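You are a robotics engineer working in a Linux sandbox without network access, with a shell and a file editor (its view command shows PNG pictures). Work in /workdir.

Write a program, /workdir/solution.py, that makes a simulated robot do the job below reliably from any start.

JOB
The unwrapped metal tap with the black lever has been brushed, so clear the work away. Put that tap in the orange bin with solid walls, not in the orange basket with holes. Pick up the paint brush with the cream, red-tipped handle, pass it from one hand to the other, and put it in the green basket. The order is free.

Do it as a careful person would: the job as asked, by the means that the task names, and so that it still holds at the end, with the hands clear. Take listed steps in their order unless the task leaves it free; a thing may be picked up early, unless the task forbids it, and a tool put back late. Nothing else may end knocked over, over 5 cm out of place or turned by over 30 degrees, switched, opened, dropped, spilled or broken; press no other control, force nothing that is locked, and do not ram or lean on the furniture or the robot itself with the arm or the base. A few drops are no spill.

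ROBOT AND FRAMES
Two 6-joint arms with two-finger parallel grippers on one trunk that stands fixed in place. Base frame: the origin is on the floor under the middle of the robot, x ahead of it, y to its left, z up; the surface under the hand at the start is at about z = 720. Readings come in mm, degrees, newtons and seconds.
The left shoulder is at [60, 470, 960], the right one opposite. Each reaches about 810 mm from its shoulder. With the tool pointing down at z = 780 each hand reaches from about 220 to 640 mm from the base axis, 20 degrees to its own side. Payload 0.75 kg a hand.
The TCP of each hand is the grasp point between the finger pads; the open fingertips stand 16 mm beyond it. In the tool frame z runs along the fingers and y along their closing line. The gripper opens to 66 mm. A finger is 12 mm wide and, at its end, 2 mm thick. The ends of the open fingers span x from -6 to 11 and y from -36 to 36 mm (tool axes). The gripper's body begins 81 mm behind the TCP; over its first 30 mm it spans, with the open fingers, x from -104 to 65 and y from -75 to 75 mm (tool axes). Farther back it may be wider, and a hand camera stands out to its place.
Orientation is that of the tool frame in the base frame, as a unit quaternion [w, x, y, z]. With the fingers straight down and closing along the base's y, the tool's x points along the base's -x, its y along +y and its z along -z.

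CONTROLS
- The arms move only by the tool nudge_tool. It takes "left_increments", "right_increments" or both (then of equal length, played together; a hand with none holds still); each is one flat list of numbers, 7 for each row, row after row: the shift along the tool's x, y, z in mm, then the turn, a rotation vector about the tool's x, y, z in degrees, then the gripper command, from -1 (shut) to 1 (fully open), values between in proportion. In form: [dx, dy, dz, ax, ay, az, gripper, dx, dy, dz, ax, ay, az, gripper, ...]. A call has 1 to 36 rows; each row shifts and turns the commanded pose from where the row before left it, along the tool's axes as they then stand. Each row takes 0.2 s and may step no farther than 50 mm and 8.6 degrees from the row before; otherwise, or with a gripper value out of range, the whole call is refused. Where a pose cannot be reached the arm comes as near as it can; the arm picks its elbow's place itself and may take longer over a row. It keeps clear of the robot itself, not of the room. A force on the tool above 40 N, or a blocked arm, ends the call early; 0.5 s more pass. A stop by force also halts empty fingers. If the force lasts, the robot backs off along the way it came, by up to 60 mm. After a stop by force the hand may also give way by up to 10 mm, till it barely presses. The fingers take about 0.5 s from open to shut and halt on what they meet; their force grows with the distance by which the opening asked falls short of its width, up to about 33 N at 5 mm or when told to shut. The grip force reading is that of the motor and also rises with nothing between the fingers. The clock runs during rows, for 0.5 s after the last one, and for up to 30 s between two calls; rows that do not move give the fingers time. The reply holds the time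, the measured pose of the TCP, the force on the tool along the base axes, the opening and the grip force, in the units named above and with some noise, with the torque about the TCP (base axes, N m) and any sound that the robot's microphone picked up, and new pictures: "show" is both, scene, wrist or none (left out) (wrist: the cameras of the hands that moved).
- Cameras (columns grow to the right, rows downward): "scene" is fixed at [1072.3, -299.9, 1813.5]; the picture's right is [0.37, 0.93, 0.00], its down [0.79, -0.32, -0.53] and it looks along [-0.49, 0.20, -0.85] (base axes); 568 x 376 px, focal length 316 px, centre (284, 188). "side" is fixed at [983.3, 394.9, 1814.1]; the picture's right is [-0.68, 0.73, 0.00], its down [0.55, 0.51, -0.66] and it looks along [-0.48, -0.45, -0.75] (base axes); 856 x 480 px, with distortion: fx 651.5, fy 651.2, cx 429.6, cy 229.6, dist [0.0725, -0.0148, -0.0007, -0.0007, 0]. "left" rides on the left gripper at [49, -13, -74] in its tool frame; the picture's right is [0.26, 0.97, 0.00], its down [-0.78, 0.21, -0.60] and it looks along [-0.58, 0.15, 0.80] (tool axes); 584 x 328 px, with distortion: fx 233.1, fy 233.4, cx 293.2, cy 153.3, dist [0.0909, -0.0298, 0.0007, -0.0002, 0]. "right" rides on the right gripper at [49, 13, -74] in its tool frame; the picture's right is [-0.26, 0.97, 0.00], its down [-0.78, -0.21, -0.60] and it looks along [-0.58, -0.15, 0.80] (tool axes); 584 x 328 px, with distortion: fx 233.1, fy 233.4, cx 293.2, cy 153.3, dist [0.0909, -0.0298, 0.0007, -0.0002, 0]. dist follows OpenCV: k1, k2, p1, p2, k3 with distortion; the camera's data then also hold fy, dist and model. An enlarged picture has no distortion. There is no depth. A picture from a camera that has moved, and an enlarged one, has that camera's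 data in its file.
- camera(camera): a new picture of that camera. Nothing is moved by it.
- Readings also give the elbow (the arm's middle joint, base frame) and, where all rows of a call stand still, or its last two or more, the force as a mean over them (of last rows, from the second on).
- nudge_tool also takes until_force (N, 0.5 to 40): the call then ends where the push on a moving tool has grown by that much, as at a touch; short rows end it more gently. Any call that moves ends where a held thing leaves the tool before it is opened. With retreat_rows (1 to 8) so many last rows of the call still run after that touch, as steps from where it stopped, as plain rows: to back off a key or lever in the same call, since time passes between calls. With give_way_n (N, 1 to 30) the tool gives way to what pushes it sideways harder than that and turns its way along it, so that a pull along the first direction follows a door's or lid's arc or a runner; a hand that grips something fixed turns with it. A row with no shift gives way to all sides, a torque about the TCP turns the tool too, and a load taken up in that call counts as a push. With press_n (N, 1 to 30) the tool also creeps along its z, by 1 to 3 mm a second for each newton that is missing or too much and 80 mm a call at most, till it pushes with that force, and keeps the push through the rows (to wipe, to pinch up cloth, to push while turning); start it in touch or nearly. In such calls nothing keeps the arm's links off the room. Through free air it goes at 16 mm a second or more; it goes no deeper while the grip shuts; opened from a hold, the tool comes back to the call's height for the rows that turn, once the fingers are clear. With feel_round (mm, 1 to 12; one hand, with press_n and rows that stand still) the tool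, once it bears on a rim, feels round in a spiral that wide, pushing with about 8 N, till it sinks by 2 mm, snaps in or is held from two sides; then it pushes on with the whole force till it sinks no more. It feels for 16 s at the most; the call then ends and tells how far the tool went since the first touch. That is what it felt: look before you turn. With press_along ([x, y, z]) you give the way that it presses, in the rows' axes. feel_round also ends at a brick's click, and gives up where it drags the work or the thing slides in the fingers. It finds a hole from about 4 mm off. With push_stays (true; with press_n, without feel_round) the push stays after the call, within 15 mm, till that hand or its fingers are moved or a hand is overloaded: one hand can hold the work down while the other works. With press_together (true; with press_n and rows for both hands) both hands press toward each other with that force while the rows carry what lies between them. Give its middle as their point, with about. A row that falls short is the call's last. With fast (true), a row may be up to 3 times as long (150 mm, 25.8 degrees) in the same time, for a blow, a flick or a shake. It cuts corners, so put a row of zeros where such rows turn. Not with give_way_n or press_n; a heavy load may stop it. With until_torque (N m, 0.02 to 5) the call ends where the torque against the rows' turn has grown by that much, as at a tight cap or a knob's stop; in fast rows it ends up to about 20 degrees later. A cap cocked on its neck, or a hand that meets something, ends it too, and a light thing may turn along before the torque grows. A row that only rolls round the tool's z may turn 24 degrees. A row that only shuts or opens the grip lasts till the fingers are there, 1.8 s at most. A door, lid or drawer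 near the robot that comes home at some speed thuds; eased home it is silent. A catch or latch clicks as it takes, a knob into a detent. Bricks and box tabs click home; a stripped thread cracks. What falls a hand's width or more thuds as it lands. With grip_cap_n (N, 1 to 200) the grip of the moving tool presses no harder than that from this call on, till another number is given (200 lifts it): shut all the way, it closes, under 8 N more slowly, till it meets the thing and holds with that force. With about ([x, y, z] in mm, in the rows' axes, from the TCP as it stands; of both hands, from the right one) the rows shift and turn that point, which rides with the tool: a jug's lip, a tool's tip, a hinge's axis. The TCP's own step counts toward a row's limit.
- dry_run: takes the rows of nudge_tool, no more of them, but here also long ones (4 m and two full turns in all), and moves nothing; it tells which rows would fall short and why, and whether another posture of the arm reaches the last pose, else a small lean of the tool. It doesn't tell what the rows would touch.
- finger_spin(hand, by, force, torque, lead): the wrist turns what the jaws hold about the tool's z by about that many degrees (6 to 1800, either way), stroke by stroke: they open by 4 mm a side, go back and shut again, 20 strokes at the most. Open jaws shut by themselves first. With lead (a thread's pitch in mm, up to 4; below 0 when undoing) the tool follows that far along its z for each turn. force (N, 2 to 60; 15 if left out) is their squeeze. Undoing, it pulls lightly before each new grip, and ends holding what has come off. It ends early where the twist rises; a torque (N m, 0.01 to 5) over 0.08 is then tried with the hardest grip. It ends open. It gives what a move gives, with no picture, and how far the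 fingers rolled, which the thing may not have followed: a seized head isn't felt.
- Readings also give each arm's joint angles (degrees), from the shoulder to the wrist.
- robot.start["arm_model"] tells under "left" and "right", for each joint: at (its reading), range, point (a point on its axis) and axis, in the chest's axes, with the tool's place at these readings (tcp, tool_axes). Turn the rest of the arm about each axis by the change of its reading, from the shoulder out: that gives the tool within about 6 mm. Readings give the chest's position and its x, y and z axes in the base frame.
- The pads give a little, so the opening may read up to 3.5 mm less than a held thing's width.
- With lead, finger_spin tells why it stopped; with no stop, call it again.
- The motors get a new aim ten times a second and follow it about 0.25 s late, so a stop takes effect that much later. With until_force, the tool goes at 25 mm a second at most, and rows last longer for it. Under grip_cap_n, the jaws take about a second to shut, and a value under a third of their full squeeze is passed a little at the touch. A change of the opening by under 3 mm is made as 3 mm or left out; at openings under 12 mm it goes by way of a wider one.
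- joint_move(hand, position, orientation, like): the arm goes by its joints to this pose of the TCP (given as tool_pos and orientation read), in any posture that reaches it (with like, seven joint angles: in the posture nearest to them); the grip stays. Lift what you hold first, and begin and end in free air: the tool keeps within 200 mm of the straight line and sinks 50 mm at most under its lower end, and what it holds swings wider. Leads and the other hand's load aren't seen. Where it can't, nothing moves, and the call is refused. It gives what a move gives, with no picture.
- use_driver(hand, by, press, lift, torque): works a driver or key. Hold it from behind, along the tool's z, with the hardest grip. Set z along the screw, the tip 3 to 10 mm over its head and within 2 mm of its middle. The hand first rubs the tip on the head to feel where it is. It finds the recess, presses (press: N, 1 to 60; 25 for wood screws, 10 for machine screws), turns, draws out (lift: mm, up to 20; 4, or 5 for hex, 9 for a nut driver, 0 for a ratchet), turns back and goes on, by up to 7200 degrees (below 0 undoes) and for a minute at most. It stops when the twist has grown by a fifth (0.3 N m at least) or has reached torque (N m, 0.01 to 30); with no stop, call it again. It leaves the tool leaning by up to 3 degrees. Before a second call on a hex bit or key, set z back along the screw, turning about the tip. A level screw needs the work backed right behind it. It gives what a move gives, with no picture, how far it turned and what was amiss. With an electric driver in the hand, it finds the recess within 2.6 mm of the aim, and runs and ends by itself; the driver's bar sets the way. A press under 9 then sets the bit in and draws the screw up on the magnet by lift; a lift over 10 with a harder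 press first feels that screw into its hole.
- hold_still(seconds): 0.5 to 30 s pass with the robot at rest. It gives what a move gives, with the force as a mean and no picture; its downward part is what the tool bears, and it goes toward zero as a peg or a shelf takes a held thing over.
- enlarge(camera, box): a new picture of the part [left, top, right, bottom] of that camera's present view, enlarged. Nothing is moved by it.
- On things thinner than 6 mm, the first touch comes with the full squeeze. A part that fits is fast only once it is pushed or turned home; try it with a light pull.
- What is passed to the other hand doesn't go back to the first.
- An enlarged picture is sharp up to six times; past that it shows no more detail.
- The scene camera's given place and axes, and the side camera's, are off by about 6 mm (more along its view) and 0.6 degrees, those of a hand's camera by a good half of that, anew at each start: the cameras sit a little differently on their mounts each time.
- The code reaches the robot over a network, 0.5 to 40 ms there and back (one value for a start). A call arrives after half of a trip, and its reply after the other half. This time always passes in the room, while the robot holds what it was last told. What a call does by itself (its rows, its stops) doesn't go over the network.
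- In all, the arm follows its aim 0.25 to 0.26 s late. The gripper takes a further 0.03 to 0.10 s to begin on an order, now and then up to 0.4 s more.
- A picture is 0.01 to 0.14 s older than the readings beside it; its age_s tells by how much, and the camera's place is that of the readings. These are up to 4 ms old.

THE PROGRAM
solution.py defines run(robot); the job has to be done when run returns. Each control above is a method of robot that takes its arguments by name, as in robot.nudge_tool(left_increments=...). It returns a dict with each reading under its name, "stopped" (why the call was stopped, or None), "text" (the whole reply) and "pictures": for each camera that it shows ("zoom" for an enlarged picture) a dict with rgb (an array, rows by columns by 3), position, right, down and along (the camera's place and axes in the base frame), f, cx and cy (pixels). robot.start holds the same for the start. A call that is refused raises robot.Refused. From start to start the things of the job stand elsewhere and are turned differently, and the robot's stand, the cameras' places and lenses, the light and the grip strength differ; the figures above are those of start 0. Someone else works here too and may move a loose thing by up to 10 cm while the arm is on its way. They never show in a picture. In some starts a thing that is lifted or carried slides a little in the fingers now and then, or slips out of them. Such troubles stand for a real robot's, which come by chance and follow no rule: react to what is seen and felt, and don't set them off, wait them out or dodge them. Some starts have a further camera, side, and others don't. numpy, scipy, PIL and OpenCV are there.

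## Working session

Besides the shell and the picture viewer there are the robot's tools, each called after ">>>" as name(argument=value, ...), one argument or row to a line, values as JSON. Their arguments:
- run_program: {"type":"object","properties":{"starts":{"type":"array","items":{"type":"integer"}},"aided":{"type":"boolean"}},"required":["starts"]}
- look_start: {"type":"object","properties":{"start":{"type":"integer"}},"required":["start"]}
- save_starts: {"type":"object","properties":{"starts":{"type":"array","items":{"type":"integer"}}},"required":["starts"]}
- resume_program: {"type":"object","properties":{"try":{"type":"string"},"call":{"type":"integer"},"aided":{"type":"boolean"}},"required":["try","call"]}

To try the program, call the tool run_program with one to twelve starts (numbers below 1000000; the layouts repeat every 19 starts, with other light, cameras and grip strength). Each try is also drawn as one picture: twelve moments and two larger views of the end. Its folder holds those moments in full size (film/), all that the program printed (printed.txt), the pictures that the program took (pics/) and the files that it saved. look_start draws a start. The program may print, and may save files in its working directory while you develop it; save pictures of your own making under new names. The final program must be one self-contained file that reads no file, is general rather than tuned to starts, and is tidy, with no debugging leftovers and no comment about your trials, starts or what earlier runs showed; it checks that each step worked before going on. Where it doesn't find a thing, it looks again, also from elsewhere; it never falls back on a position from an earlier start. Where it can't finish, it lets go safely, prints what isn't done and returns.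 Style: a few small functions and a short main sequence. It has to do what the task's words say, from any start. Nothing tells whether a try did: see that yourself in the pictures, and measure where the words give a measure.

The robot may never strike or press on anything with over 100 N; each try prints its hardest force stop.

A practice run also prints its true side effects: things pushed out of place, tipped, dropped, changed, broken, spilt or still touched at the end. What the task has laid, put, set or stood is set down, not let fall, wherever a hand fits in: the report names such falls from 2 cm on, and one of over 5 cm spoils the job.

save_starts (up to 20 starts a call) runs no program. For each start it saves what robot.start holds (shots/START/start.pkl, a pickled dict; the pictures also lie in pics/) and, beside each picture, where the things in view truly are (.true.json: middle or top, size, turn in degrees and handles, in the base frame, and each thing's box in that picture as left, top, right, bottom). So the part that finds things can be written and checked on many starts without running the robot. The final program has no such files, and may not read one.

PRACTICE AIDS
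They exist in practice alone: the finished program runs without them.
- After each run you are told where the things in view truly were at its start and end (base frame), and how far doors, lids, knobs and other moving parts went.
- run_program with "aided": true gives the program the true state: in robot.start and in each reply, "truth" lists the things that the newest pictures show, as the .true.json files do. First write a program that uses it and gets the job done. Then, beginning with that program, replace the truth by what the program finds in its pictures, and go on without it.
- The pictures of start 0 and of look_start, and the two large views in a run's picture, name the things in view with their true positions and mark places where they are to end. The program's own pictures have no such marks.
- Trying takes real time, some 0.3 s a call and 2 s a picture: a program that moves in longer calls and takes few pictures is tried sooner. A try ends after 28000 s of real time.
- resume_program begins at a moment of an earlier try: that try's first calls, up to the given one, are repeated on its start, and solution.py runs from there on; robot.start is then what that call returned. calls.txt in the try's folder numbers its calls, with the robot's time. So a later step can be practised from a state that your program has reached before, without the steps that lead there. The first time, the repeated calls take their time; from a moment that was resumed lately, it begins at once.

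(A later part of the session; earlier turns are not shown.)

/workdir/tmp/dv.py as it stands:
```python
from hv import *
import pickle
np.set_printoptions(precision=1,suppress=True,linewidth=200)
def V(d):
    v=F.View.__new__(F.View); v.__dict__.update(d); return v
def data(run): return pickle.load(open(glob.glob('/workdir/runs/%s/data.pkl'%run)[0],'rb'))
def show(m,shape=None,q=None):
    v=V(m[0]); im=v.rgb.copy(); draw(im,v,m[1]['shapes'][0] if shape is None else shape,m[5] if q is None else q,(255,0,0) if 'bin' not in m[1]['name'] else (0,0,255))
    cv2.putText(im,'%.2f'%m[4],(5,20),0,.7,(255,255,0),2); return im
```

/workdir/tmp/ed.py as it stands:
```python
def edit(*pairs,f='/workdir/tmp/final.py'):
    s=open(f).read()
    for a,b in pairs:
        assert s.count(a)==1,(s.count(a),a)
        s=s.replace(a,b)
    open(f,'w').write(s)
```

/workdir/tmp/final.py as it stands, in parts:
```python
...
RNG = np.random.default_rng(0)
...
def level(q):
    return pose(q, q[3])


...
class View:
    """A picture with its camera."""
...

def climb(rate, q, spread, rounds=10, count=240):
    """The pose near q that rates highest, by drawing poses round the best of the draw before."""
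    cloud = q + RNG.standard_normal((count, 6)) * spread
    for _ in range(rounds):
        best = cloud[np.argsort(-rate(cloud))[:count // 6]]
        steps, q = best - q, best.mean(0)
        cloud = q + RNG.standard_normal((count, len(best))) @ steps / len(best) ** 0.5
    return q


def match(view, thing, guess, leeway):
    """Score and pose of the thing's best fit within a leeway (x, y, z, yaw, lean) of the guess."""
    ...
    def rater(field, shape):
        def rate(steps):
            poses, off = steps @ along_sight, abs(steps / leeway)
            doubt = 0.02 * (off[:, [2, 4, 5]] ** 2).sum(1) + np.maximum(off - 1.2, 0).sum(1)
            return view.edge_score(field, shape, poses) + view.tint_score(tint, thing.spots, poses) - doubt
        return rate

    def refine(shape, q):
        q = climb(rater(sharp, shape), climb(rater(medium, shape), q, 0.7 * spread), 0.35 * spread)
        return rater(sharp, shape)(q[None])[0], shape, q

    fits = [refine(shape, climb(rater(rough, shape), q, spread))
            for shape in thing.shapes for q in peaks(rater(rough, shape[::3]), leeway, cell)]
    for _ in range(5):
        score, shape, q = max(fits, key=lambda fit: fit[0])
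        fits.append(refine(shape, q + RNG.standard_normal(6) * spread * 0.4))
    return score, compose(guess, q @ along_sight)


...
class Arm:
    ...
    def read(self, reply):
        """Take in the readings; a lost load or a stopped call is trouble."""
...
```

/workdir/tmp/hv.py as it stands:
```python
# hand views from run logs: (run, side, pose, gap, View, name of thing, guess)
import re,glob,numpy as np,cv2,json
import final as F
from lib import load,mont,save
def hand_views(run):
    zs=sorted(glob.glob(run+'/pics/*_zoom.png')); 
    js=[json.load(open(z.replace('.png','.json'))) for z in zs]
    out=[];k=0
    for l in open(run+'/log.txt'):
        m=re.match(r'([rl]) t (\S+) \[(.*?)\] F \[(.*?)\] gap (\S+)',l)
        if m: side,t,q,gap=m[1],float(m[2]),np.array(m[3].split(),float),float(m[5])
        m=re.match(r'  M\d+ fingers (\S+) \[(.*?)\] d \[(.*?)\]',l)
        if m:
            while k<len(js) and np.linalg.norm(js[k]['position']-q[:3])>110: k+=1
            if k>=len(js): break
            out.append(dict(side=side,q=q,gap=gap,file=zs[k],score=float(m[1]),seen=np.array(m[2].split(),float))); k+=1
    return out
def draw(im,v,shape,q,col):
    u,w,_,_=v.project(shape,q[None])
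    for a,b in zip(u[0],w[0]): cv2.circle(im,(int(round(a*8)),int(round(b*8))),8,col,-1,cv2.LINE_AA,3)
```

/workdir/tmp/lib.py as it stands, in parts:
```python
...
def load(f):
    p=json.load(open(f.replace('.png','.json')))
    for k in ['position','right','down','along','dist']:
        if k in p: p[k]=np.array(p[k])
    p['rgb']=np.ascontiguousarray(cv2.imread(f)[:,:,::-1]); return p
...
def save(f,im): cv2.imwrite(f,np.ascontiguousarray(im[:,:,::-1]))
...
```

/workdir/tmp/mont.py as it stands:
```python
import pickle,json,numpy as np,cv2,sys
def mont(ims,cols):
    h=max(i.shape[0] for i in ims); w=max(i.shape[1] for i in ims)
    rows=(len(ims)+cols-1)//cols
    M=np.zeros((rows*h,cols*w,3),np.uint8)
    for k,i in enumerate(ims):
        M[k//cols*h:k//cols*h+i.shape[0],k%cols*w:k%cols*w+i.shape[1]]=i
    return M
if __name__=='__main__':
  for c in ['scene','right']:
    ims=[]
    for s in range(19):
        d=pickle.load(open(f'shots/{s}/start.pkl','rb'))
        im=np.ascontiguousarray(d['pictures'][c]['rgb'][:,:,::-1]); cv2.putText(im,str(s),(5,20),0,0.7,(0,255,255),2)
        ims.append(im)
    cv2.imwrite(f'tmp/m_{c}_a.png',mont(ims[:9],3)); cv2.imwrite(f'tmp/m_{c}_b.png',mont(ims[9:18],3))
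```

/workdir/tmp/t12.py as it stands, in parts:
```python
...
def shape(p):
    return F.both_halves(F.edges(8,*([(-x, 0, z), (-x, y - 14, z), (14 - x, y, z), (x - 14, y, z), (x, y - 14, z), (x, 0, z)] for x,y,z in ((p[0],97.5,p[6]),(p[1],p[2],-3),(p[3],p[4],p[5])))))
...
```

>>> run_program(
  starts=[1003,2517,7741,15002,33333,60817,123457,250001,404040,655361,777215,901234],
)

```text
start 1003: the program ran to its end; ended at 166 s after 136 calls; force stops 0; side effects: none; picture: runs/013_start1003/film.png
truly, at the start (base frame, mm): black-lever tap middle [330.0, -240.0, 733.0], turned -18.0 degrees; parts bin middle [773.0, -334.0, 887.0], turned -93.0 degrees; paint brush middle [339.0, -48.0, 726.0], turned 63.0 degrees; plastic basket middle [397.0, 247.0, 769.0], turned 169.0 degrees; black-lever tap handle middle [360.0, -205.0, 729.0], turned to 0.0 degrees (shut 0.0, open 90.0)
truly, at the end (base frame, mm): black-lever tap middle [740.0, -311.0, 851.0], turned -4.0 degrees; parts bin middle [774.0, -331.0, 887.0], turned -93.0 degrees; paint brush middle [398.0, 249.0, 729.0], turned 77.0 degrees; plastic basket middle [398.0, 246.0, 769.0], turned 169.0 degrees; ball valve middle [388.0, -460.0, 738.0], turned -90.0 degrees; ball valve handle middle [418.0, -460.0, 730.0], turned to 0.0 degrees (shut 0.0, open 90.0); hinge leaf middle [681.0, -314.0, 841.0], turned to -0.0 degrees (shut 0.0, open 175.0); tap flange middle [697.0, -364.0, 826.0], turned -90.0 degrees; small bag of hinges middle [698.0, -323.0, 834.0]; butt hinge middle [702.0, -315.0, 840.0], turned -93.0 degrees
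truly, parts that move: black-lever tap handle turns from 0 (shut) to 90 (open) degrees: 0 at the start, 0 to 1.3 on the way, 1.3 at the end; ball valve handle turns from 0 (shut) to 90 (open) degrees: 0 at the start, 0 to 0 on the way, 0 at the end; hinge leaf turns from 0 (shut) to 175 (open) degrees: -0 at the start, -0 to -0 on the way, -0 at the end; long-lever tap handle turns from 0 (shut) to 90 (open) degrees: 0 at the start, 0 to 0.1 on the way, 0.1 at the end; hinge leaf turns from 0 (shut) to 175 (open) degrees: -0 at the start, -0 to -0 on the way, -0 at the end; hinge leaf turns from 0 (shut) to 175 (open) degrees: 0 at the start, 0 to 0 on the way, 0 at the end; valve box lid turns from 0 (shut) to 170 (open) degrees: -0 at the start, -0 to -0 on the way, -0 at the end

start 2517: the program ran to its end; ended at 165 s after 132 calls; force stops 0; side effects: none; picture: runs/013_start2517/film.png
truly, at the start (base frame, mm): black-lever tap middle [350.0, -346.0, 733.0], turned -137.0 degrees; parts bin middle [773.0, -335.0, 887.0], turned -93.0 degrees; paint brush middle [422.0, -15.0, 726.0], turned -172.0 degrees; plastic basket middle [372.0, 321.0, 769.0], turned -10.0 degrees
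truly, at the end (base frame, mm): black-lever tap middle [738.0, -328.0, 853.0], turned 1.0 degrees; parts bin middle [776.0, -335.0, 887.0], turned -93.0 degrees; paint brush middle [365.0, 321.0, 729.0], turned 81.0 degrees; plastic basket middle [372.0, 321.0, 769.0], turned -10.0 degrees; ball valve middle [388.0, -460.0, 738.0], turned -90.0 degrees; ball valve handle middle [418.0, -460.0, 730.0], turned to 0.0 degrees (shut 0.0, open 90.0); hinge leaf middle [682.0, -316.0, 838.0], turned to -0.0 degrees (shut 0.0, open 175.0); small bag of hinges middle [698.0, -331.0, 832.0]; butt hinge middle [703.0, -318.0, 840.0], turned -94.0 degrees; tap flange middle [698.0, -368.0, 825.0], turned -89.0 degrees; butt hinge middle [703.0, -317.0, 836.0], turned -93.0 degrees; butt hinge middle [706.0, -317.0, 831.0], turned -93.0 degrees
truly, parts that move: black-lever tap handle turns from 0 (shut) to 90 (open) degrees: 0 at the start, 0 to 0 on the way, 0 at the end; ball valve handle turns from 0 (shut) to 90 (open) degrees: 0 at the start, 0 to 0 on the way, 0 at the end; hinge leaf turns from 0 (shut) to 175 (open) degrees: -0 at the start, -0 to -0 on the way, -0 at the end; long-lever tap handle turns from 0 (shut) to 90 (open) degrees: 0 at the start, 0 to 0.2 on the way, 0.2 at the end; valve box lid turns from 0 (shut) to 170 (open) degrees: -0 at the start, -0 to -0 on the way, -0 at the end

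start 7741: the program ran to its end; ended at 184 s after 148 calls; force stops 0; side effects: none; picture: runs/013_start7741/film.png
truly, at the start (base frame, mm): black-lever tap middle [346.0, -337.0, 733.0], turned -146.0 degrees; parts bin middle [773.0, -335.0, 887.0], turned -93.0 degrees; paint brush middle [391.0, -138.0, 726.0], turned 34.0 degrees; plastic basket middle [386.0, 247.0, 769.0], turned -20.0 degrees; black-lever tap handle middle [356.0, -382.0, 729.0], turned to 0.0 degrees (shut 0.0, open 90.0); ball valve middle [388.0, -460.0, 738.0], turned -90.0 degrees
truly, at the end (base frame, mm): black-lever tap middle [743.0, -328.0, 851.0], turned 5.0 degrees; parts bin middle [774.0, -335.0, 887.0], turned -93.0 degrees; paint brush middle [384.0, 250.0, 729.0], turned 74.0 degrees; plastic basket middle [386.0, 247.0, 769.0], turned -20.0 degrees; ball valve middle [388.0, -460.0, 738.0], turned -90.0 degrees; ball valve handle middle [418.0, -460.0, 730.0], turned to 0.0 degrees (shut 0.0, open 90.0); hinge leaf middle [681.0, -311.0, 841.0], turned to -0.0 degrees (shut 0.0, open 175.0); small bag of hinges middle [698.0, -324.0, 834.0]; butt hinge middle [702.0, -313.0, 840.0], turned -95.0 degrees; butt hinge middle [702.0, -312.0, 836.0], turned -94.0 degrees; tap flange middle [700.0, -363.0, 825.0], turned -88.0 degrees; butt hinge middle [704.0, -312.0, 831.0], turned -94.0 degrees
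truly, parts that move: black-lever tap handle turns from 0 (shut) to 90 (open) degrees: 0 at the start, 0 to 0 on the way, 0 at the end; ball valve handle turns from 0 (shut) to 90 (open) degrees: 0 at the start, 0 to 0 on the way, 0 at the end; hinge leaf turns from 0 (shut) to 175 (open) degrees: -0 at the start, -0 to -0 on the way, -0 at the end; long-lever tap handle turns from 0 (shut) to 90 (open) degrees: 0 at the start, 0 to 0.1 on the way, 0.1 at the end

start 15002: the program ran to its end; ended at 163 s after 136 calls; force stops 0; side effects: none; picture: runs/013_start15002/film.png
truly, at the start (base frame, mm): black-lever tap middle [397.0, -224.0, 733.0], turned 78.0 degrees; parts bin middle [773.0, -334.0, 887.0], turned -93.0 degrees; paint brush middle [366.0, -12.0, 726.0], turned -140.0 degrees; plastic basket middle [394.0, 319.0, 769.0], turned -173.0 degrees; black-lever tap handle middle [359.0, -198.0, 729.0], turned to 0.0 degrees (shut 0.0, open 90.0)
truly, at the end (base frame, mm): black-lever tap middle [740.0, -329.0, 853.0], turned -1.0 degrees; parts bin middle [775.0, -335.0, 887.0], turned -93.0 degrees; paint brush middle [393.0, 316.0, 729.0], turned 93.0 degrees; plastic basket middle [394.0, 319.0, 769.0], turned -173.0 degrees; ball valve middle [388.0, -460.0, 738.0], turned -90.0 degrees; ball valve handle middle [418.0, -460.0, 730.0], turned to 0.0 degrees (shut 0.0, open 90.0); hinge leaf middle [681.0, -312.0, 839.0], turned to -0.0 degrees (shut 0.0, open 175.0); small bag of hinges middle [698.0, -324.0, 833.0]; butt hinge middle [702.0, -314.0, 841.0], turned -94.0 degrees; tap flange middle [701.0, -363.0, 825.0], turned -89.0 degrees
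truly, parts that move: black-lever tap handle turns from 0 (shut) to 90 (open) degrees: 0 at the start, 0 to 0.1 on the way, 0.1 at the end; ball valve handle turns from 0 (shut) to 90 (open) degrees: 0 at the start, 0 to 0 on the way, 0 at the end; hinge leaf turns from 0 (shut) to 175 (open) degrees: -0 at the start, -0 to -0 on the way, -0 at the end; hinge leaf turns from 0 (shut) to 175 (open) degrees: -0 at the start, -0 to -0 on the way, -0 at the end; hinge leaf turns from 0 (shut) to 175 (open) degrees: 0 at the start, 0 to 0 on the way, 0 at the end; long-lever tap handle turns from 0 (shut) to 90 (open) degrees: 0 at the start, 0 to 0.2 on the way, 0.2 at the end; hinge leaf turns from 0 (shut) to 175 (open) degrees: -0 at the start, -0 to -0 on the way, -0 at the end; hinge leaf turns from 0 (shut) to 175 (open) degrees: 0 at the start, 0 to 0 on the way, 0 at the end

start 33333: the program ran to its end; ended at 172 s after 140 calls; force stops 0; side effects: none; picture: runs/013_start33333/film.png
truly, at the start (base frame, mm): black-lever tap middle [305.0, -299.0, 734.0], turned 90.0 degrees; parts bin middle [773.0, -334.0, 887.0], turned -93.0 degrees; paint brush middle [427.0, -209.0, 726.0], turned 73.0 degrees; plastic basket middle [390.0, 291.0, 769.0], turned -163.0 degrees; black-lever tap handle middle [262.0, -282.0, 729.0], turned to -0.0 degrees (shut 0.0, open 90.0); ball valve middle [388.0, -460.0, 738.0], turned -90.0 degrees
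truly, at the end (base frame, mm): black-lever tap middle [740.0, -326.0, 853.0], turned -3.0 degrees; parts bin middle [774.0, -334.0, 887.0], turned -93.0 degrees; paint brush middle [388.0, 292.0, 729.0], turned 107.0 degrees; plastic basket middle [390.0, 291.0, 769.0], turned -163.0 degrees; ball valve middle [388.0, -460.0, 738.0], turned -90.0 degrees; ball valve handle middle [418.0, -460.0, 730.0], turned to 0.0 degrees (shut 0.0, open 90.0); hinge leaf middle [680.0, -313.0, 839.0], turned to -0.0 degrees (shut 0.0, open 175.0); tap flange middle [695.0, -364.0, 826.0], turned -90.0 degrees; small bag of hinges middle [697.0, -324.0, 833.0]; butt hinge middle [701.0, -314.0, 840.0], turned -94.0 degrees; butt hinge middle [705.0, -314.0, 831.0], turned -93.0 degrees
truly, parts that move: black-lever tap handle turns from 0 (shut) to 90 (open) degrees: -0 at the start, -0 to -0 on the way, 0 at the end; ball valve handle turns from 0 (shut) to 90 (open) degrees: 0 at the start, 0 to 0 on the way, 0 at the end; hinge leaf turns from 0 (shut) to 175 (open) degrees: -0 at the start, -0 to -0 on the way, -0 at the end; long-lever tap handle turns from 0 (shut) to 90 (open) degrees: 0 at the start, 0 to 0.1 on the way, 0.1 at the end; valve box lid turns from 0 (shut) to 170 (open) degrees: -0 at the start, -0 to -0 on the way, -0 at the end

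start 60817: the program ran to its end; ended at 159 s after 125 calls; force stops 0; side effects: none; picture: runs/013_start60817/film.png
truly, at the start (base frame, mm): black-lever tap middle [322.0, -290.0, 734.0], turned 132.0 degrees; parts bin middle [773.0, -284.0, 887.0], turned -93.0 degrees; paint brush middle [370.0, -88.0, 726.0], turned -54.0 degrees; plastic basket middle [394.0, 334.0, 769.0], turned -3.0 degrees; black-lever tap handle middle [278.0, -305.0, 729.0], turned to -0.0 degrees (shut 0.0, open 90.0)
truly, at the end (base frame, mm): black-lever tap middle [739.0, -274.0, 853.0], turned -2.0 degrees; parts bin middle [773.0, -284.0, 887.0], turned -93.0 degrees; paint brush middle [382.0, 338.0, 729.0], turned 88.0 degrees; plastic basket middle [394.0, 334.0, 769.0], turned -3.0 degrees; ball valve middle [388.0, -410.0, 738.0], turned -90.0 degrees; ball valve handle middle [418.0, -410.0, 730.0], turned to 0.0 degrees (shut 0.0, open 90.0); hinge leaf middle [680.0, -264.0, 839.0], turned to 0.0 degrees (shut 0.0, open 175.0); tap flange middle [696.0, -315.0, 826.0], turned -88.0 degrees; sleeved blue-sticker tap middle [700.0, -459.0, 837.0], turned 91.0 degrees; small bag of hinges middle [697.0, -276.0, 833.0]; butt hinge middle [701.0, -265.0, 840.0], turned -94.0 degrees
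truly, parts that move: black-lever tap handle turns from 0 (shut) to 90 (open) degrees: -0 at the start, -0 to -0 on the way, 0 at the end; ball valve handle turns from 0 (shut) to 90 (open) degrees: 0 at the start, 0 to 0 on the way, 0 at the end; hinge leaf turns from 0 (shut) to 175 (open) degrees: -0 at the start, -0 to -0 on the way, 0 at the end; long-lever tap handle turns from 0 (shut) to 90 (open) degrees: 0 at the start, 0 to 0 on the way, 0 at the end; valve box lid turns from 0 (shut) to 170 (open) degrees: -0 at the start, -0 to -0 on the way, -0 at the end

start 123457: the program ran to its end; ended at 172 s after 137 calls; force stops 0; side effects: none; picture: runs/013_start123457/film.png
truly, at the start (base frame, mm): black-lever tap middle [405.0, -247.0, 733.0], turned 126.0 degrees; parts bin middle [773.0, -335.0, 887.0], turned -93.0 degrees; paint brush middle [404.0, -29.0, 726.0], turned 57.0 degrees; plastic basket middle [397.0, 263.0, 769.0], turned 167.0 degrees; black-lever tap handle middle [360.0, -259.0, 729.0], turned to 0.0 degrees (shut 0.0, open 90.0)
truly, at the end (base frame, mm): black-lever tap middle [739.0, -327.0, 853.0], turned -3.0 degrees; parts bin middle [774.0, -334.0, 887.0], turned -93.0 degrees; paint brush middle [394.0, 261.0, 729.0], turned 77.0 degrees; plastic basket middle [397.0, 263.0, 769.0], turned 167.0 degrees; ball valve middle [388.0, -460.0, 738.0], turned -90.0 degrees; ball valve handle middle [418.0, -460.0, 730.0], turned to 0.0 degrees (shut 0.0, open 90.0); hinge leaf middle [681.0, -313.0, 839.0], turned to -0.0 degrees (shut 0.0, open 175.0); tap flange middle [696.0, -365.0, 826.0], turned -88.0 degrees; small bag of hinges middle [697.0, -325.0, 833.0]; butt hinge middle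 [702.0, -315.0, 840.0], turned -94.0 degrees; butt hinge middle [702.0, -315.0, 837.0], turned -93.0 degrees; butt hinge middle [706.0, -314.0, 831.0], turned -93.0 degrees
truly, parts that move: black-lever tap handle turns from 0 (shut) to 90 (open) degrees: 0 at the start, 0 to 0 on the way, 0 at the end; ball valve handle turns from 0 (shut) to 90 (open) degrees: 0 at the start, 0 to 0 on the way, 0 at the end; hinge leaf turns from 0 (shut) to 175 (open) degrees: -0 at the start, -0 to -0 on the way, -0 at the end; long-lever tap handle turns from 0 (shut) to 90 (open) degrees: 0 at the start, 0 to 0.1 on the way, 0 at the end; valve box lid turns from 0 (shut) to 170 (open) degrees: -0 at the start, -0 to -0 on the way, -0 at the end

start 250001: the program ran to its end; ended at 172 s after 139 calls; force stops 0; side effects: none; picture: runs/013_start250001/film.png
truly, at the start (base frame, mm): black-lever tap middle [414.0, -275.0, 733.0], turned -128.0 degrees; parts bin middle [773.0, -335.0, 887.0], turned -93.0 degrees; paint brush middle [368.0, -126.0, 726.0], turned -175.0 degrees; plastic basket middle [388.0, 332.0, 769.0], turned -171.0 degrees
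truly, at the end (base frame, mm): black-lever tap middle [737.0, -323.0, 852.0], turned 4.0 degrees; parts bin middle [773.0, -335.0, 887.0], turned -93.0 degrees; paint brush middle [391.0, 337.0, 729.0], turned 96.0 degrees; plastic basket middle [388.0, 332.0, 769.0], turned -171.0 degrees; ball valve middle [388.0, -460.0, 738.0], turned -90.0 degrees; ball valve handle middle [418.0, -460.0, 730.0], turned to 0.0 degrees (shut 0.0, open 90.0); hinge leaf middle [681.0, -314.0, 838.0], turned to -0.0 degrees (shut 0.0, open 175.0); tap flange middle [695.0, -365.0, 826.0], turned -89.0 degrees; butt hinge middle [702.0, -315.0, 840.0], turned -93.0 degrees; small bag of hinges middle [700.0, -325.0, 833.0]
truly, parts that move: ball valve handle turns from 0 (shut) to 90 (open) degrees: 0 at the start, 0 to 0 on the way, 0 at the end; black-lever tap handle turns from 0 (shut) to 90 (open) degrees: 0 at the start, 0 to 0 on the way, 0 at the end; hinge leaf turns from 0 (shut) to 175 (open) degrees: -0 at the start, -0 to -0 on the way, -0 at the end; long-lever tap handle turns from 0 (shut) to 90 (open) degrees: 0 at the start, 0 to 0.1 on the way, 0.1 at the end; hinge leaf turns from 0 (shut) to 175 (open) degrees: -0 at the start, -0 to -0 on the way, -0 at the end; hinge leaf turns from 0 (shut) to 175 (open) degrees: 0 at the start, 0 to 0 on the way, 0 at the end; valve box lid turns from 0 (shut) to 170 (open) degrees: -0 at the start, -0 to -0 on the way, -0 at the end

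start 404040: the program ran to its end; ended at 162 s after 127 calls; force stops 0; side effects: none; picture: runs/013_start404040/film.png
truly, at the start (base frame, mm): black-lever tap middle [372.0, -316.0, 733.0], turned 16.0 degrees; parts bin middle [773.0, -335.0, 887.0], turned -93.0 degrees; paint brush middle [419.0, -28.0, 726.0], turned 60.0 degrees; plastic basket middle [391.0, 373.0, 769.0], turned -166.0 degrees
truly, at the end (base frame, mm): black-lever tap middle [742.0, -326.0, 853.0], turned 0.0 degrees; parts bin middle [773.0, -335.0, 887.0], turned -93.0 degrees; paint brush middle [380.0, 375.0, 729.0], turned 106.0 degrees; plastic basket middle [391.0, 373.0, 769.0], turned -166.0 degrees; ball valve middle [388.0, -460.0, 738.0], turned -90.0 degrees; ball valve handle middle [418.0, -460.0, 730.0], turned to 0.0 degrees (shut 0.0, open 90.0); hinge leaf middle [680.0, -314.0, 839.0], turned to -0.0 degrees (shut 0.0, open 175.0); tap flange middle [695.0, -365.0, 826.0], turned -89.0 degrees; butt hinge middle [701.0, -315.0, 840.0], turned -94.0 degrees; small bag of hinges middle [698.0, -326.0, 833.0]; butt hinge middle [702.0, -315.0, 836.0], turned -93.0 degrees; butt hinge middle [705.0, -315.0, 831.0], turned -93.0 degrees
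truly, parts that move: ball valve handle turns from 0 (shut) to 90 (open) degrees: 0 at the start, 0 to 0 on the way, 0 at the end; black-lever tap handle turns from 0 (shut) to 90 (open) degrees: 0 at the start, 0 to 0.4 on the way, 0.4 at the end; hinge leaf turns from 0 (shut) to 175 (open) degrees: -0 at the start, -0 to -0 on the way, -0 at the end; long-lever tap handle turns from 0 (shut) to 90 (open) degrees: 0 at the start, 0 to 0 on the way, 0 at the end; hinge leaf turns from 0 (shut) to 175 (open) degrees: -0 at the start, -0 to -0 on the way, -0 at the end; hinge leaf turns from 0 (shut) to 175 (open) degrees: 0.2 at the start, 0.2 to 0.2 on the way, 0.2 at the end; valve box lid turns from 0 (shut) to 170 (open) degrees: -0 at the start, -0 to -0 on the way, -0 at the end

start 655361: the program ran to its end; ended at 161 s after 126 calls; force stops 0; side effects: none; picture: runs/013_start655361/film.png
truly, at the start (base frame, mm): black-lever tap middle [445.0, -302.0, 733.0], turned 88.0 degrees; parts bin middle [773.0, -335.0, 887.0], turned -93.0 degrees; paint brush middle [427.0, -106.0, 726.0], turned 46.0 degrees; plastic basket middle [398.0, 281.0, 769.0], turned -169.0 degrees; black-lever tap handle middle [403.0, -283.0, 729.0], turned to 0.0 degrees (shut 0.0, open 90.0)
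truly, at the end (base frame, mm): black-lever tap middle [739.0, -330.0, 852.0], turned 2.0 degrees; parts bin middle [773.0, -335.0, 887.0], turned -93.0 degrees; paint brush middle [397.0, 278.0, 729.0], turned 101.0 degrees; plastic basket middle [397.0, 282.0, 769.0], turned -169.0 degrees; ball valve middle [388.0, -460.0, 738.0], turned -90.0 degrees; ball valve handle middle [418.0, -460.0, 730.0], turned to 0.0 degrees (shut 0.0, open 90.0); hinge leaf middle [677.0, -313.0, 840.0], turned to -0.0 degrees (shut 0.0, open 175.0); butt hinge middle [698.0, -314.0, 840.0], turned -94.0 degrees; small bag of hinges middle [696.0, -325.0, 833.0]; tap flange middle [696.0, -365.0, 826.0], turned -89.0 degrees; butt hinge middle [702.0, -314.0, 836.0], turned -94.0 degrees
truly, parts that move: black-lever tap handle turns from 0 (shut) to 90 (open) degrees: 0 at the start, 0 to 0 on the way, 0 at the end; ball valve handle turns from 0 (shut) to 90 (open) degrees: 0 at the start, 0 to 0 on the way, 0 at the end; hinge leaf turns from 0 (shut) to 175 (open) degrees: -0 at the start, -0 to -0 on the way, -0 at the end; long-lever tap handle turns from 0 (shut) to 90 (open) degrees: 0 at the start, 0 to 0.1 on the way, 0 at the end; valve box lid turns from 0 (shut) to 170 (open) degrees: -0 at the start, -0 to -0 on the way, -0 at the end

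start 777215: the program ran to its end; ended at 348 s after 219 calls; force stops 0; side effects: none; picture: runs/013_start777215/film.png
truly, at the start (base frame, mm): black-lever tap middle [433.0, -318.0, 733.0], turned -179.0 degrees; parts bin middle [773.0, -334.0, 887.0], turned -93.0 degrees; paint brush middle [423.0, -153.0, 726.0], turned 169.0 degrees; plastic basket middle [365.0, 330.0, 769.0], turned 2.0 degrees
truly, at the end (base frame, mm): black-lever tap middle [741.0, -327.0, 853.0], turned -2.0 degrees; parts bin middle [774.0, -335.0, 887.0], turned -93.0 degrees; paint brush middle [356.0, 326.0, 729.0], turned 87.0 degrees; plastic basket middle [365.0, 330.0, 769.0], turned 2.0 degrees; ball valve middle [388.0, -460.0, 738.0], turned -90.0 degrees; ball valve handle middle [418.0, -460.0, 730.0], turned to 0.0 degrees (shut 0.0, open 90.0); hinge leaf middle [681.0, -313.0, 838.0], turned to -0.0 degrees (shut 0.0, open 175.0); tap flange middle [696.0, -366.0, 826.0], turned -89.0 degrees; butt hinge middle [702.0, -314.0, 840.0], turned -94.0 degrees; small bag of hinges middle [698.0, -325.0, 833.0]
truly, parts that move: black-lever tap handle turns from 0 (shut) to 90 (open) degrees: 0 at the start, 0 to 0.1 on the way, 0.1 at the end; ball valve handle turns from 0 (shut) to 90 (open) degrees: 0 at the start, 0 to 0 on the way, 0 at the end; hinge leaf turns from 0 (shut) to 175 (open) degrees: -0 at the start, -0 to -0 on the way, -0 at the end; valve box lid turns from 0 (shut) to 170 (open) degrees: -0 at the start, -0 to -0 on the way, -0 at the end; long-lever tap handle turns from 0 (shut) to 90 (open) degrees: 0 at the start, 0 to 0.1 on the way, 0.1 at the end; hinge leaf turns from 0 (shut) to 175 (open) degrees: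 -0 at the start, -0 to -0 on the way, -0 at the end; hinge leaf turns from 0 (shut) to 175 (open) degrees: -0 at the start, -0 to -0 on the way, -0 at the end

start 901234: the program ran to its end; ended at 193 s after 153 calls; force stops 0; side effects: none; picture: runs/013_start901234/film.png
truly, at the start (base frame, mm): black-lever tap middle [305.0, -299.0, 734.0], turned 90.0 degrees; parts bin middle [773.0, -334.0, 887.0], turned -93.0 degrees; paint brush middle [427.0, -209.0, 726.0], turned 73.0 degrees; plastic basket middle [390.0, 291.0, 769.0], turned -163.0 degrees; black-lever tap handle middle [262.0, -282.0, 729.0], turned to -0.0 degrees (shut 0.0, open 90.0)
truly, at the end (base frame, mm): black-lever tap middle [746.0, -325.0, 852.0], turned -5.0 degrees; parts bin middle [774.0, -334.0, 887.0], turned -93.0 degrees; paint brush middle [391.0, 291.0, 729.0], turned 106.0 degrees; plastic basket middle [390.0, 291.0, 769.0], turned -163.0 degrees; ball valve middle [388.0, -460.0, 738.0], turned -90.0 degrees; ball valve handle middle [418.0, -460.0, 730.0], turned to 0.0 degrees (shut 0.0, open 90.0); hinge leaf middle [680.0, -314.0, 840.0], turned to -0.0 degrees (shut 0.0, open 175.0); tap flange middle [696.0, -365.0, 826.0], turned -88.0 degrees; butt hinge middle [702.0, -315.0, 840.0], turned -93.0 degrees; small bag of hinges middle [699.0, -325.0, 833.0]; butt hinge middle [702.0, -315.0, 836.0], turned -93.0 degrees; butt hinge middle [705.0, -315.0, 831.0], turned -93.0 degrees
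truly, parts that move: black-lever tap handle turns from 0 (shut) to 90 (open) degrees: -0 at the start, -0 to -0 on the way, 0 at the end; ball valve handle turns from 0 (shut) to 90 (open) degrees: 0 at the start, 0 to 0 on the way, 0 at the end; hinge leaf turns from 0 (shut) to 175 (open) degrees: -0 at the start, -0 to -0 on the way, -0 at the end; long-lever tap handle turns from 0 (shut) to 90 (open) degrees: 0 at the start, 0 to 0.1 on the way, 0.1 at the end
Trouble: the right fingers shut to 46 mm, not on the tap
```

```bash
cd /workdir/runs; grep -E "^  M" 013_start777215/log.txt | cut -c1-75 | head -70; echo; sed -n 8,48p 013_start901234/log.txt | cut -c1-150
```

```text
  M0 fingers 1.43 [ 0.8  0.8 -6.8 -0.4 -0.1  0. ] d [ 0.8  0.8 -6.8 -0.4 -0
  M1 fingers 1.45 [ 2.1  0.4 -4.9  0.3 -0.1 -0.2] d [ 2.1  0.4 -4.9  0.3 -0
  M2 orange bin 1.49 [ 766.5 -333.6  954.2   -2.4   -2.2    1.3] d [-3.5 -3
  M3 orange bin 1.59 [267.2 -13.3 -97.4   0.4  -6.2  -2.2] d [17.6  7.3 24.
  M4 orange bin 1.45 [ 766.4 -333.7  955.8   -2.4   -1.9    0.5] d [-8.6 -9
  M5 tap 0.35 [ 427.4 -326.5  731.7 -178.7   -2.    -1.3] d [  22.4  -36.5 
  M6 tap 0.66 [ 436.8 -335.   725.   179.8   -1.1   -2.1] d [ 31.8 -45.   -
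  M7 tap 0.42 [  50.5  -22.  -169.7    9.4   -7.8    1.6] d [ -2.3   1.2 -1
  M8 tap 0.67 [ 437.  -334.5  725.4  179.8   -1.1   -2.2] d [ 32.  -44.5  -
  M9 tap 0.58 [ 169.5  -32.4 -239.9 -178.6    0.9   -2.8] d [  53.4  -34.6 
  M10 tap 0.43 [  54.1   -8.4 -150.1    1.4   -9.5    2.6] d [-0.4 14.1  3.
  M11 tap 0.58 [ 173.8  -33.3 -244.9 -177.8    1.5   -1.1] d [  57.9  -36. 
  M12 tap 0.07 [ 249.6 -201.5  729.5  103.2    8.4    8.1] d [-155.4 -131.5
  M13 tap 0.33 [ 482.8 -147.2  731.1  -58.6   -1.2    3.3] d [ 77.8 -77.2  
  M14 tap 0.34 [ 251.1 -106.8 -245.    99.9   -6.5   -1.2] d [ 134.4 -114.2
  M15 tap 0.09 [ 497.7 -569.8  730.7  106.9   -1.5    0.1] d [ 92.7 -99.8  
  M16 tap 0.36 [ 360.8 -419.   735.   175.3   -0.5    2.1] d [-44.2  51.   
  M17 tap 0.38 [ 282.3   10.4 -256.1   91.6    0.     1.1] d [164.3  10.4  
  M18 tap 0.23 [  49.    12.4 -206.9   -9.3  -10.1   10. ] d [-10.9  40.3  
  M19 tap 0.40 [ 287.5 -128.3 -246.9  -71.    -6.2   -3.2] d [ 166.7 -128.7
  M20 tap 0.28 [  46.4   28.4 -196.5  -22.5   -0.4    7.6] d [-15.5  45.3  
  M21 tap 0.31 [ 432.  -327.   741.9 -179.    -1.9   -0.8] d [ -28.   -37. 
  M22 tap 0.63 [ 436.3 -335.6  724.6  179.    -1.9   -2.2] d [-23.7 -45.6 -
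  M23 tap 0.56 [ 125.   -35.5 -289.8 -179.3   -0.4   -3.9] d [   4.   -40.9
  M24 tap 0.20 [626.3 -43.9 759.7 -77.8   9.3 -11.2] d [166.3  26.1 -23.3 -
  M25 tap 0.42 [ 481.8  -85.1  777.7 -149.2    9.8   27.4] d [  21.8  -15.1
  M26 tap 0.26 [   6.8  -89.7 -181.    -4.1   35.7   25.5] d [-44.8 -65.5 -
  M27 tap 0.42 [ 434.2 -129.4  747.9  -37.1   15.1   28.8] d [-25.8 -59.4 -
  M28 tap 0.28 [  83.1  -46.  -153.8   25.2    0.4    4. ] d [ 22.8 -29.5  
  M29 tap 0.45 [ 178.1  -84.9 -225.3  -68.8  -26.9    9.5] d [ 65.5 -82.2  
  M30 tap 0.31 [ 112.6   -4.9 -153.3   -0.8  -18.   -32.3] d [ 54.7   9.1  
  M31 tap 0.45 [ 215.2  -38.9 -262.8   44.3  -29.3   -6. ] d [102.3 -35.6 -
  M32 tap 0.25 [  65.3  -23.6 -148.8   14.   -22.1   19.8] d [ -2.3   0.8  
  M33 tap 0.16 [ 513.2 -578.4  771.9  107.7    0.    -4.4] d [  53.2 -108.4
  M34 tap 0.41 [ 272.6 -649.3  729.   -65.8   -4.3   25.6] d [-187.4 -179.3
  M35 tap 0.28 [  80.2  -37.1 -164.2  -21.2   -5.1    9.5] d [ 19.  -15.   
  M36 tap 0.36 [ 389.3 -348.7  792.8  171.2   -5.4    6.6] d [-70.7 121.3  
  M37 tap 0.44 [ 221.2   54.2 -302.9   49.4  -28.7  -12.9] d [104.3  52.7 -
  M38 tap 0.34 [  33.2  -62.  -152.1    7.3  -13.    18.5] d [-34.  -35.7  
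  M39 tap 0.43 [ 209.7   49.5 -288.5   51.6  -28.6  -13.9] d [ 94.2  49.1 -
  M40 tap 0.35 [ 427.3 -326.5  731.4 -178.6   -1.9   -1.2] d [  22.3  -36.5
  M41 tap 0.66 [ 436.7 -335.3  724.7  179.8   -1.1   -2.1] d [ 31.7 -45.3  
  M42 tap 0.58 [  45.7  -25.6 -149.1    3.3   -5.     5.4] d [-7.5 -1.1  5.
  M43 tap 0.69 [ 23.5   4.5 -57.9   1.1  -2.8   3.9] d [-4.5  6.  -5.   1.1
  M44 orange bin 1.38 [ 766.2 -333.5  955.1   -2.6   -1.9    0.8] d [-0.1  
  M45 tap 0.56 [  86.7   -9.8 -140.7    2.2  -15.2    5. ] d [19.6  5.2  1.
  M46 orange bin 1.45 [ 767.  -333.8  955.9   -2.5   -2.     0.6] d [ 0.6 -
  M47 green basket 0.96 [363.  317.9 836.  -87.5   0.3  -0.2] d [-37.   27.
  M48 green basket 1.32 [ 146.3   21.2 -226.5   -1.     1.9    0.1] d [-3.1
  M49 green basket 1.09 [359.9 321.9 830.6 -87.6   0.1   0. ] d [-4.9 -6.3 
  M50 brush 1.21 [ 412.4 -152.4  715.7  169.1   -1.7   -9.4] d [  7.4 -52.4
  M51 brush 1.28 [ 114.8   -3.3 -153.9 -177.8    8.8    0.6] d [32.7 12.6  
  M52 brush 1.16 [  64.9    1.6  -40.1 -179.7    8.1    0.9] d [11.6 -3.9 1
  M53 brush 1.31 [  51.4   -1.3  -10.7 -179.5    6.7    0.8] d [ 3.9 -1.5 -
  M54 brush 1.26 [  40.2   31.9 -112.4 -179.6    0.1   14.3] d [22.  32.1 -
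  M55 brush 1.53 [ -8.   -2.2 -50.7 179.8  -0.3   1. ] d [-1.3 -2.1 -4.9 -0
  M56 brush 1.37 [ -7.2   1.1  -6.4 180.   -0.1  -4. ] d [-0.   0.  -0.7 -0
  M57 green basket 0.91 [360.6 321.1 831.4 -87.8   0.    0. ] d [ 0.7 -0.8 
  M58 brush 1.49 [  -7.6    0.4   -5.1 -180.    -0.1    1.3] d [ 0.4  0.6  
  M59 brush 1.37 [  89.1   16.2 -164.2  175.5    4.6    1. ] d [  8.4 -13. 
  M60 green basket 0.91 [360.9 320.8 831.7 -87.7   0.1   0. ] d [ 1.  -1.1 

 > [ 493.1 -302.8 1030.    -3.5   12.    -0.7]
r t 6.0 [ 487.9 -305.3 1024.2   -3.3   10.5   -0.9] F [-16.1  -7.8  -5.7] gap 66.0 q [80.3 -5.1 77.2 27.2]  
r t 7.1 [ 488.5 -305.1 1024.2   -3.3   10.7   -0.9] F [-16.   -6.8  -5.7] gap 66.0 q [80.2 -5.1 77.2 27.3]  
  M3 orange bin 1.52 [ 265.2  -21.6 -123.    -2.   -11.5    1. ] d [14.3 -2.  -0.  -1.9 -0.8  0.7] 0.8s f 241 (110, 110, 25, 25, 20)
  M4 orange bin 1.21 [ 758.5 -338.2  953.7   -2.7    0.8   -0.3] d [-12.7   6.4  -3.3   2.5   0.8  -0.3] 0.8s f 850 (45, 45, 5, 8, 2)
r t 9.9 [ 334.8 -378.3 1072.8   -0.3   -0.9   -0.5] F [13.2  5.7  4.8] gap 66.0 q [101.1  -0.1  92.3  18.8]  
  M5 tap 0.50 [ 281.7 -299.   735.9   87.5   -1.3    5.9] d [-123.3   -9.     2.9   87.5   -1.3    5.9] 2.2s f 1163 (155, 125, 15, 180, 8)
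 > [ 257.1 -358.   895.9   87.5    0.     0. ]
r t 15.3 [ 256.9 -358.1  896.5   86.9    0.1   -0.1] F [ 2.1 -0.3  7.1] gap 66.0 q [139.6  -0.2  55.7 -57.1]  
r t 16.3 [ 256.5 -358.   896.    87.     0.1   -0.1] F [ 0.5 -0.5  8.3] gap 66.0 q [139.7  -0.2  55.6 -57.2]  
  M6 tap 0.59 [  60.5  -37.2 -159.8    0.4    1.1    3. ] d [  0.1 -15.4   0.2  -0.1   1.1   2.9] 1.5s f 364 (55, 55, 25, 25, 20)
 > [ 303.8 -330.6  792.2   87.4    0.     0. ]
r t 19.7 [ 298.7 -332.9  790.4   87.2   -0.7   -0.5] F [-7.8 -6.1  5. ] gap 66.0 q [136.2  -0.2  33.5 -57.3]  
r t 20.7 [ 298.9 -332.8  789.9   87.4   -0.7   -0.5] F [-9.3 -6.7  5.7] gap 66.0 q [136.2  -0.2  33.4 -57.3]  
  M7 tap 0.66 [ 33.2   1.1 -54.5  -0.    1.7   1.3] d [ 2.9  6.4 -2.1 -0.   1.2  2. ] 1.2s f 306 (22, 22, 14, 12, 12)
 > [ 299.3 -328.7  771.4   87.4    0.     0. ]
r t 22.8 [ 300.6 -328.2  772.2   87.2    0.2   -0. ] F [4.8 1.7 6.4] gap 48.0 q [136.4  -0.4  28.6 -56.3]  
 > [ 298.  -329.3  756.7   87.5   -0.2    0. ]
r t 23.5 [ 298.4 -328.7  756.3   87.2   -0.2   -0.2] F [ 0.9 -0.2  6.6] gap 48.0 q [136.5  -0.4  25.8 -56.2]  
 > [ 298.9 -329.3  747.8   87.6    0.1    0.2]
r t 24.2 [ 299.2 -327.5  747.8   87.4    0.     0.2] F [2.2 2.7 7.6] gap 48.0 q [136.5   0.4  23.7 -57.2]  
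 > [ 298.9 -329.3  744.8   87.6    0.1    0.2]
r t 24.9 [ 298.8 -328.2  745.2   87.4   -0.1    0.2] F [1.6 2.5 6.8] gap 48.0 q [136.5   0.4  23.2 -57.2]  
 > [ 298.9 -329.3  741.8   87.6    0.1    0.2]
r t 25.7 [ 298.9 -328.2  742.1   87.4   -0.1    0.2] F [0.7 1.7 6.3] gap 48.0 q [136.5   0.5  22.6 -57.3]  
 > [ 298.9 -329.3  738.8   87.6    0.1    0.2]
r t 26.4 [ 298.5 -328.5  738.8   87.4   -0.1    0.2] F [0.8 1.6 7.5] gap 48.0 q [136.5   0.5  21.9 -57.3]  
 > [ 298.9 -329.3  735.8   87.6    0.1    0.2]
r t 27.1 [ 298.4 -328.8  735.7   87.3   -0.1    0.2] F [-0.9  1.4  8.7] gap 48.0 q [136.5   0.5  21.2 -57.3]  
 > [ 298.9 -329.3  732.8   87.6    0.1    0.2]
r t 27.8 [ 299.1 -328.8  735.4   87.3    0.     0.3] F [-4.3 -0.7 23.6] gap 46.8 q [136.5   0.5  21.  -57.3]  
 > [ 298.9 -329.3  736.8   87.6    0.1    0.2]
r t 28.6 [ 298.7 -328.9  735.5   87.3   -0.1    0.2] F [-1.6 -0.6  8.7] gap 47.5 q [136.5   0.5  21.2 -57.3]  
r t 34.5 [ 298.4 -328.9  735.4   87.3   -0.1    0.2] F [-2.   0.9  6.9] gap 45.6 q [136.5   0.5  21.2 -57.3]  
r t 36.2 [ 297.9 -328.4  735.5   87.6    0.     0. ] F [-0.3  0.3  1.7] gap 66.0 q [136.7  -0.1  21.1 -56.7]  
 > [ 298.9 -329.3 1000.    87.6    0.1    0.2]
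r t 39.5 [ 296.  -330.8  986.7   87.7   -1.8   -0.9] F [ 0.8  0.1 -9.4] gap 66.0 q [118.1   0.   76.7 -57.2]  
r t 41.2 [ 329.9 -378.2 1069.     0.3   -1.6   -0.6] F [-0.8  0.  -8.7] gap 66.0 q [102.3  -0.1  92.4  18.4]  
  M8 tap 0.49 [ 282.4 -298.6  736.7   87.4   -1.3    6. ] d [-122.6   -8.6    3.7   87.4   -1.3    6. ] 1.9s f 1163 (155, 125, 15, 180, 8)
 > [ 257.7 -357.5  896.7   87.4    0.     0. ]
r t 46.2 [ 259.5 -359.2  898.3   86.8    0.2    0.1] F [ 0.8 -0.5  7.6] gap 66.0 q [139.1   0.   56.  -57.8]  
```

```bash
cd /workdir/tmp; cat > v30.py <<'EOF'
from dv import *
from lib import mont,save
a=data('013_start777215'); b=data('013_start901234')
ims=[show(a[7],a[7][1]['shapes'][0]),show(a[10]),show(a[42]),show(b[6]),show(b[7]),show(a[43])]
ims=[cv2.resize(i,(520,int(520*i.shape[0]/i.shape[1]))) for i in ims]
H=max(i.shape[0] for i in ims)
ims=[np.pad(i,((0,H-i.shape[0]),(0,0),(0,0))) for i in ims]
from PIL import Image
Image.fromarray(np.vstack([np.hstack(ims[:3]),np.hstack(ims[3:])])).save('v30.png')
for k in (7,10,42): print(a[k][4],a[k][5],a[k][0]['rgb'].shape)
EOF
python3 v30.py
```

```text
0.41847907680963514 [  50.5  -22.  -169.7    9.4   -7.8    1.6] (327, 584, 3)
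0.4266608015150824 [  54.1   -8.4 -150.1    1.4   -9.5    2.6] (327, 584, 3)
0.5831081336367729 [  45.7  -25.6 -149.1    3.3   -5.     5.4] (327, 584, 3)
```

View /workdir/tmp/v30.png

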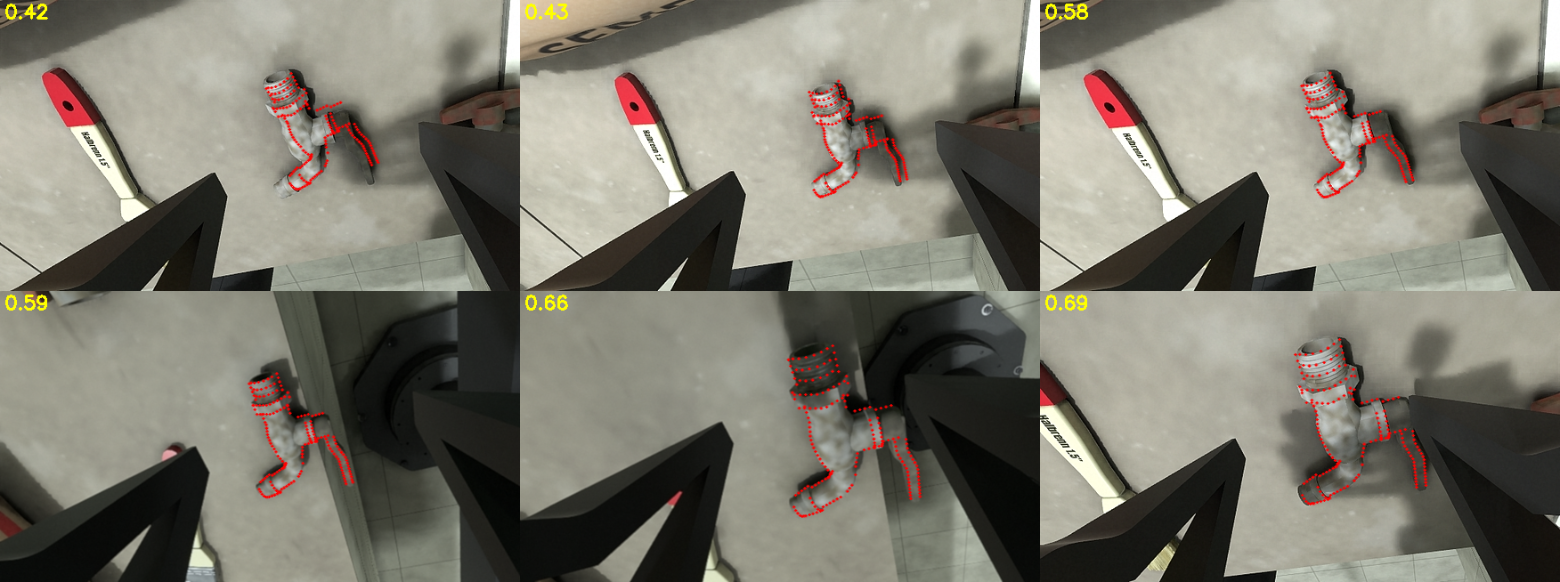

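```bash
cd /workdir/tmp; cat > v31.py <<'EOF'
from dv import *
import time
a=data('013_start777215')
for k in (7,10,42):
    m=a[k]; v=V(m[0])
    out=[]
    for i in range(6):
        s,q=F.match(v,F.TAP,m[2],m[3]); 
        s2,q2=F.match(v,F.TAP,F.level(q),(12,12,20,10,15))
        out.append('%.2f>%.2f'%(s,s2))
    print(k,out,q2)
EOF
python3 v31.py
```

```text
7 ['0.59>0.59', '0.59>0.59', '0.59>0.59', '0.59>0.59', '0.59>0.59', '0.59>0.59'] [  44.6  -24.  -147.8    2.9   -5.2    6.2]
10 ['0.59>0.60', '0.59>0.60', '0.59>0.60', '0.59>0.60', '0.59>0.60', '0.42>0.43'] [  53.3   -9.5 -149.4    3.2   -9.8   -3.2]
42 ['0.58>0.58', '0.58>0.58', '0.58>0.58', '0.58>0.58', '0.58>0.58', '0.58>0.58'] [  45.7  -25.7 -149.2    3.3   -4.9    5.2]
```

```bash
cd /workdir/tmp; cat > v32.py <<'EOF'
from dv import *
import time,sys,os,types
cases=[]
for d in sorted(glob.glob('/workdir/runs/01[0-3]_*')):
    D=data(os.path.basename(d)); n=0
    for i,m in enumerate(D):
        if m[1]['name']=='tap' and len(m[1]['shapes'])==2 and m[3][0]==55 and m[4]>0.41 and abs(m[5][3])<12 and n<1+2*('777215' in d):
            cases.append((os.path.basename(d),i,m)); n+=1
pickle.dump(cases,open('tapcases.pkl','wb')); print(len(cases))
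EOF
python3 v32.py; cat > v33.py <<'EOF'
import os; os.environ['OMP_NUM_THREADS']='1'; os.environ['OPENBLAS_NUM_THREADS']='1'
import pickle,sys,time,types,numpy as np,cv2
cv2.setNumThreads(1)
cases=pickle.load(open('tapcases.pkl','rb'))
src=open('final.py').read()
V={'base':[],
 'r12':[('for _ in range(5):\n        score','for _ in range(12):\n        score')],
 'r12w':[('for _ in range(5):\n        score','for _ in range(12):\n        score'),('spread * 0.4))','spread * 0.7))')],
 'sharp':[('for _ in range(5):\n        score','for _ in range(12):\n        score'),('        fits.append(refine(shape, q + RNG.standard_normal(6) * spread * 0.4))','        q = climb(rater(sharp, shape), q + RNG.standard_normal(6) * spread * 0.4, 0.5 * spread, 16)\n        fits.append((rater(sharp, shape)(q[None])[0], shape, q))')],
 'c480':[('count=240','count=480')],
}
for name in sys.argv[1:]:
    s=src
    for a,b in V[name]:
        assert a in s; s=s.replace(a,b)
    F=types.ModuleType('F'); sys.modules['F']=F; exec(s,F.__dict__)
    R=[]; t=time.process_time()
    for run,i,m in cases:
        v=F.View.__new__(F.View); v.__dict__.update(m[0])
        r=[]
        for k in range(12 if '777215' in run else 3):
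            g=m[2]+np.random.default_rng(k).standard_normal(6)*[4,4,5,3,2,2]
            r.append(F.match(v,F.TAP,g,m[3])[0])
        R.append(r)
    n=sum(len(r) for r in R)
    miss=[(c[0],c[1],np.round(r,2).tolist()) for c,r in zip(cases,R) if min(r)<max(max(r),c[2][4])-0.05]
    print(name,'%.2fs'%((time.process_time()-t)/n),'miss',sum(sum(x<max(max(r),c[2][4])-0.05 for x in r) for c,r in zip(cases,R)),'of',n,miss,flush=True)
EOF
(timeout 570 python3 v33.py base sharp > o1.txt &  timeout 570 python3 v33.py r12 r12w > o2.txt; wait); cat o1.txt o2.txt
```

```text
34
base 0.80s miss 10 of 129 [('013_start777215', 7, [0.59, 0.59, 0.58, 0.59, 0.59, 0.42, 0.42, 0.59, 0.42, 0.42, 0.42, 0.59]), ('013_start777215', 10, [0.59, 0.59, 0.59, 0.59, 0.44, 0.59, 0.6, 0.59, 0.6, 0.6, 0.6, 0.44]), ('013_start777215', 42, [0.58, 0.58, 0.58, 0.58, 0.59, 0.58, 0.41, 0.58, 0.58, 0.41, 0.42, 0.59])]
sharp 1.04s miss 8 of 129 [('013_start777215', 7, [0.59, 0.59, 0.42, 0.59, 0.59, 0.59, 0.42, 0.59, 0.43, 0.42, 0.42, 0.59]), ('013_start777215', 10, [0.59, 0.43, 0.59, 0.59, 0.46, 0.59, 0.6, 0.59, 0.6, 0.6, 0.6, 0.58]), ('013_start777215', 42, [0.59, 0.58, 0.58, 0.58, 0.59, 0.58, 0.42, 0.58, 0.58, 0.58, 0.58, 0.59])]
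r12 1.02s miss 6 of 129 [('013_start777215', 7, [0.59, 0.59, 0.59, 0.59, 0.59, 0.59, 0.42, 0.59, 0.58, 0.42, 0.42, 0.59]), ('013_start777215', 10, [0.44, 0.59, 0.59, 0.59, 0.44, 0.59, 0.6, 0.59, 0.6, 0.6, 0.6, 0.58]), ('013_start777215', 42, [0.59, 0.58, 0.58, 0.58, 0.59, 0.58, 0.42, 0.58, 0.58, 0.58, 0.58, 0.59])]
r12w 1.12s miss 2 of 129 [('013_start777215', 7, [0.59, 0.59, 0.58, 0.59, 0.59, 0.59, 0.58, 0.59, 0.58, 0.58, 0.42, 0.59]), ('013_start777215', 10, [0.59, 0.59, 0.59, 0.59, 0.44, 0.59, 0.6, 0.59, 0.6, 0.6, 0.6, 0.58])]
```

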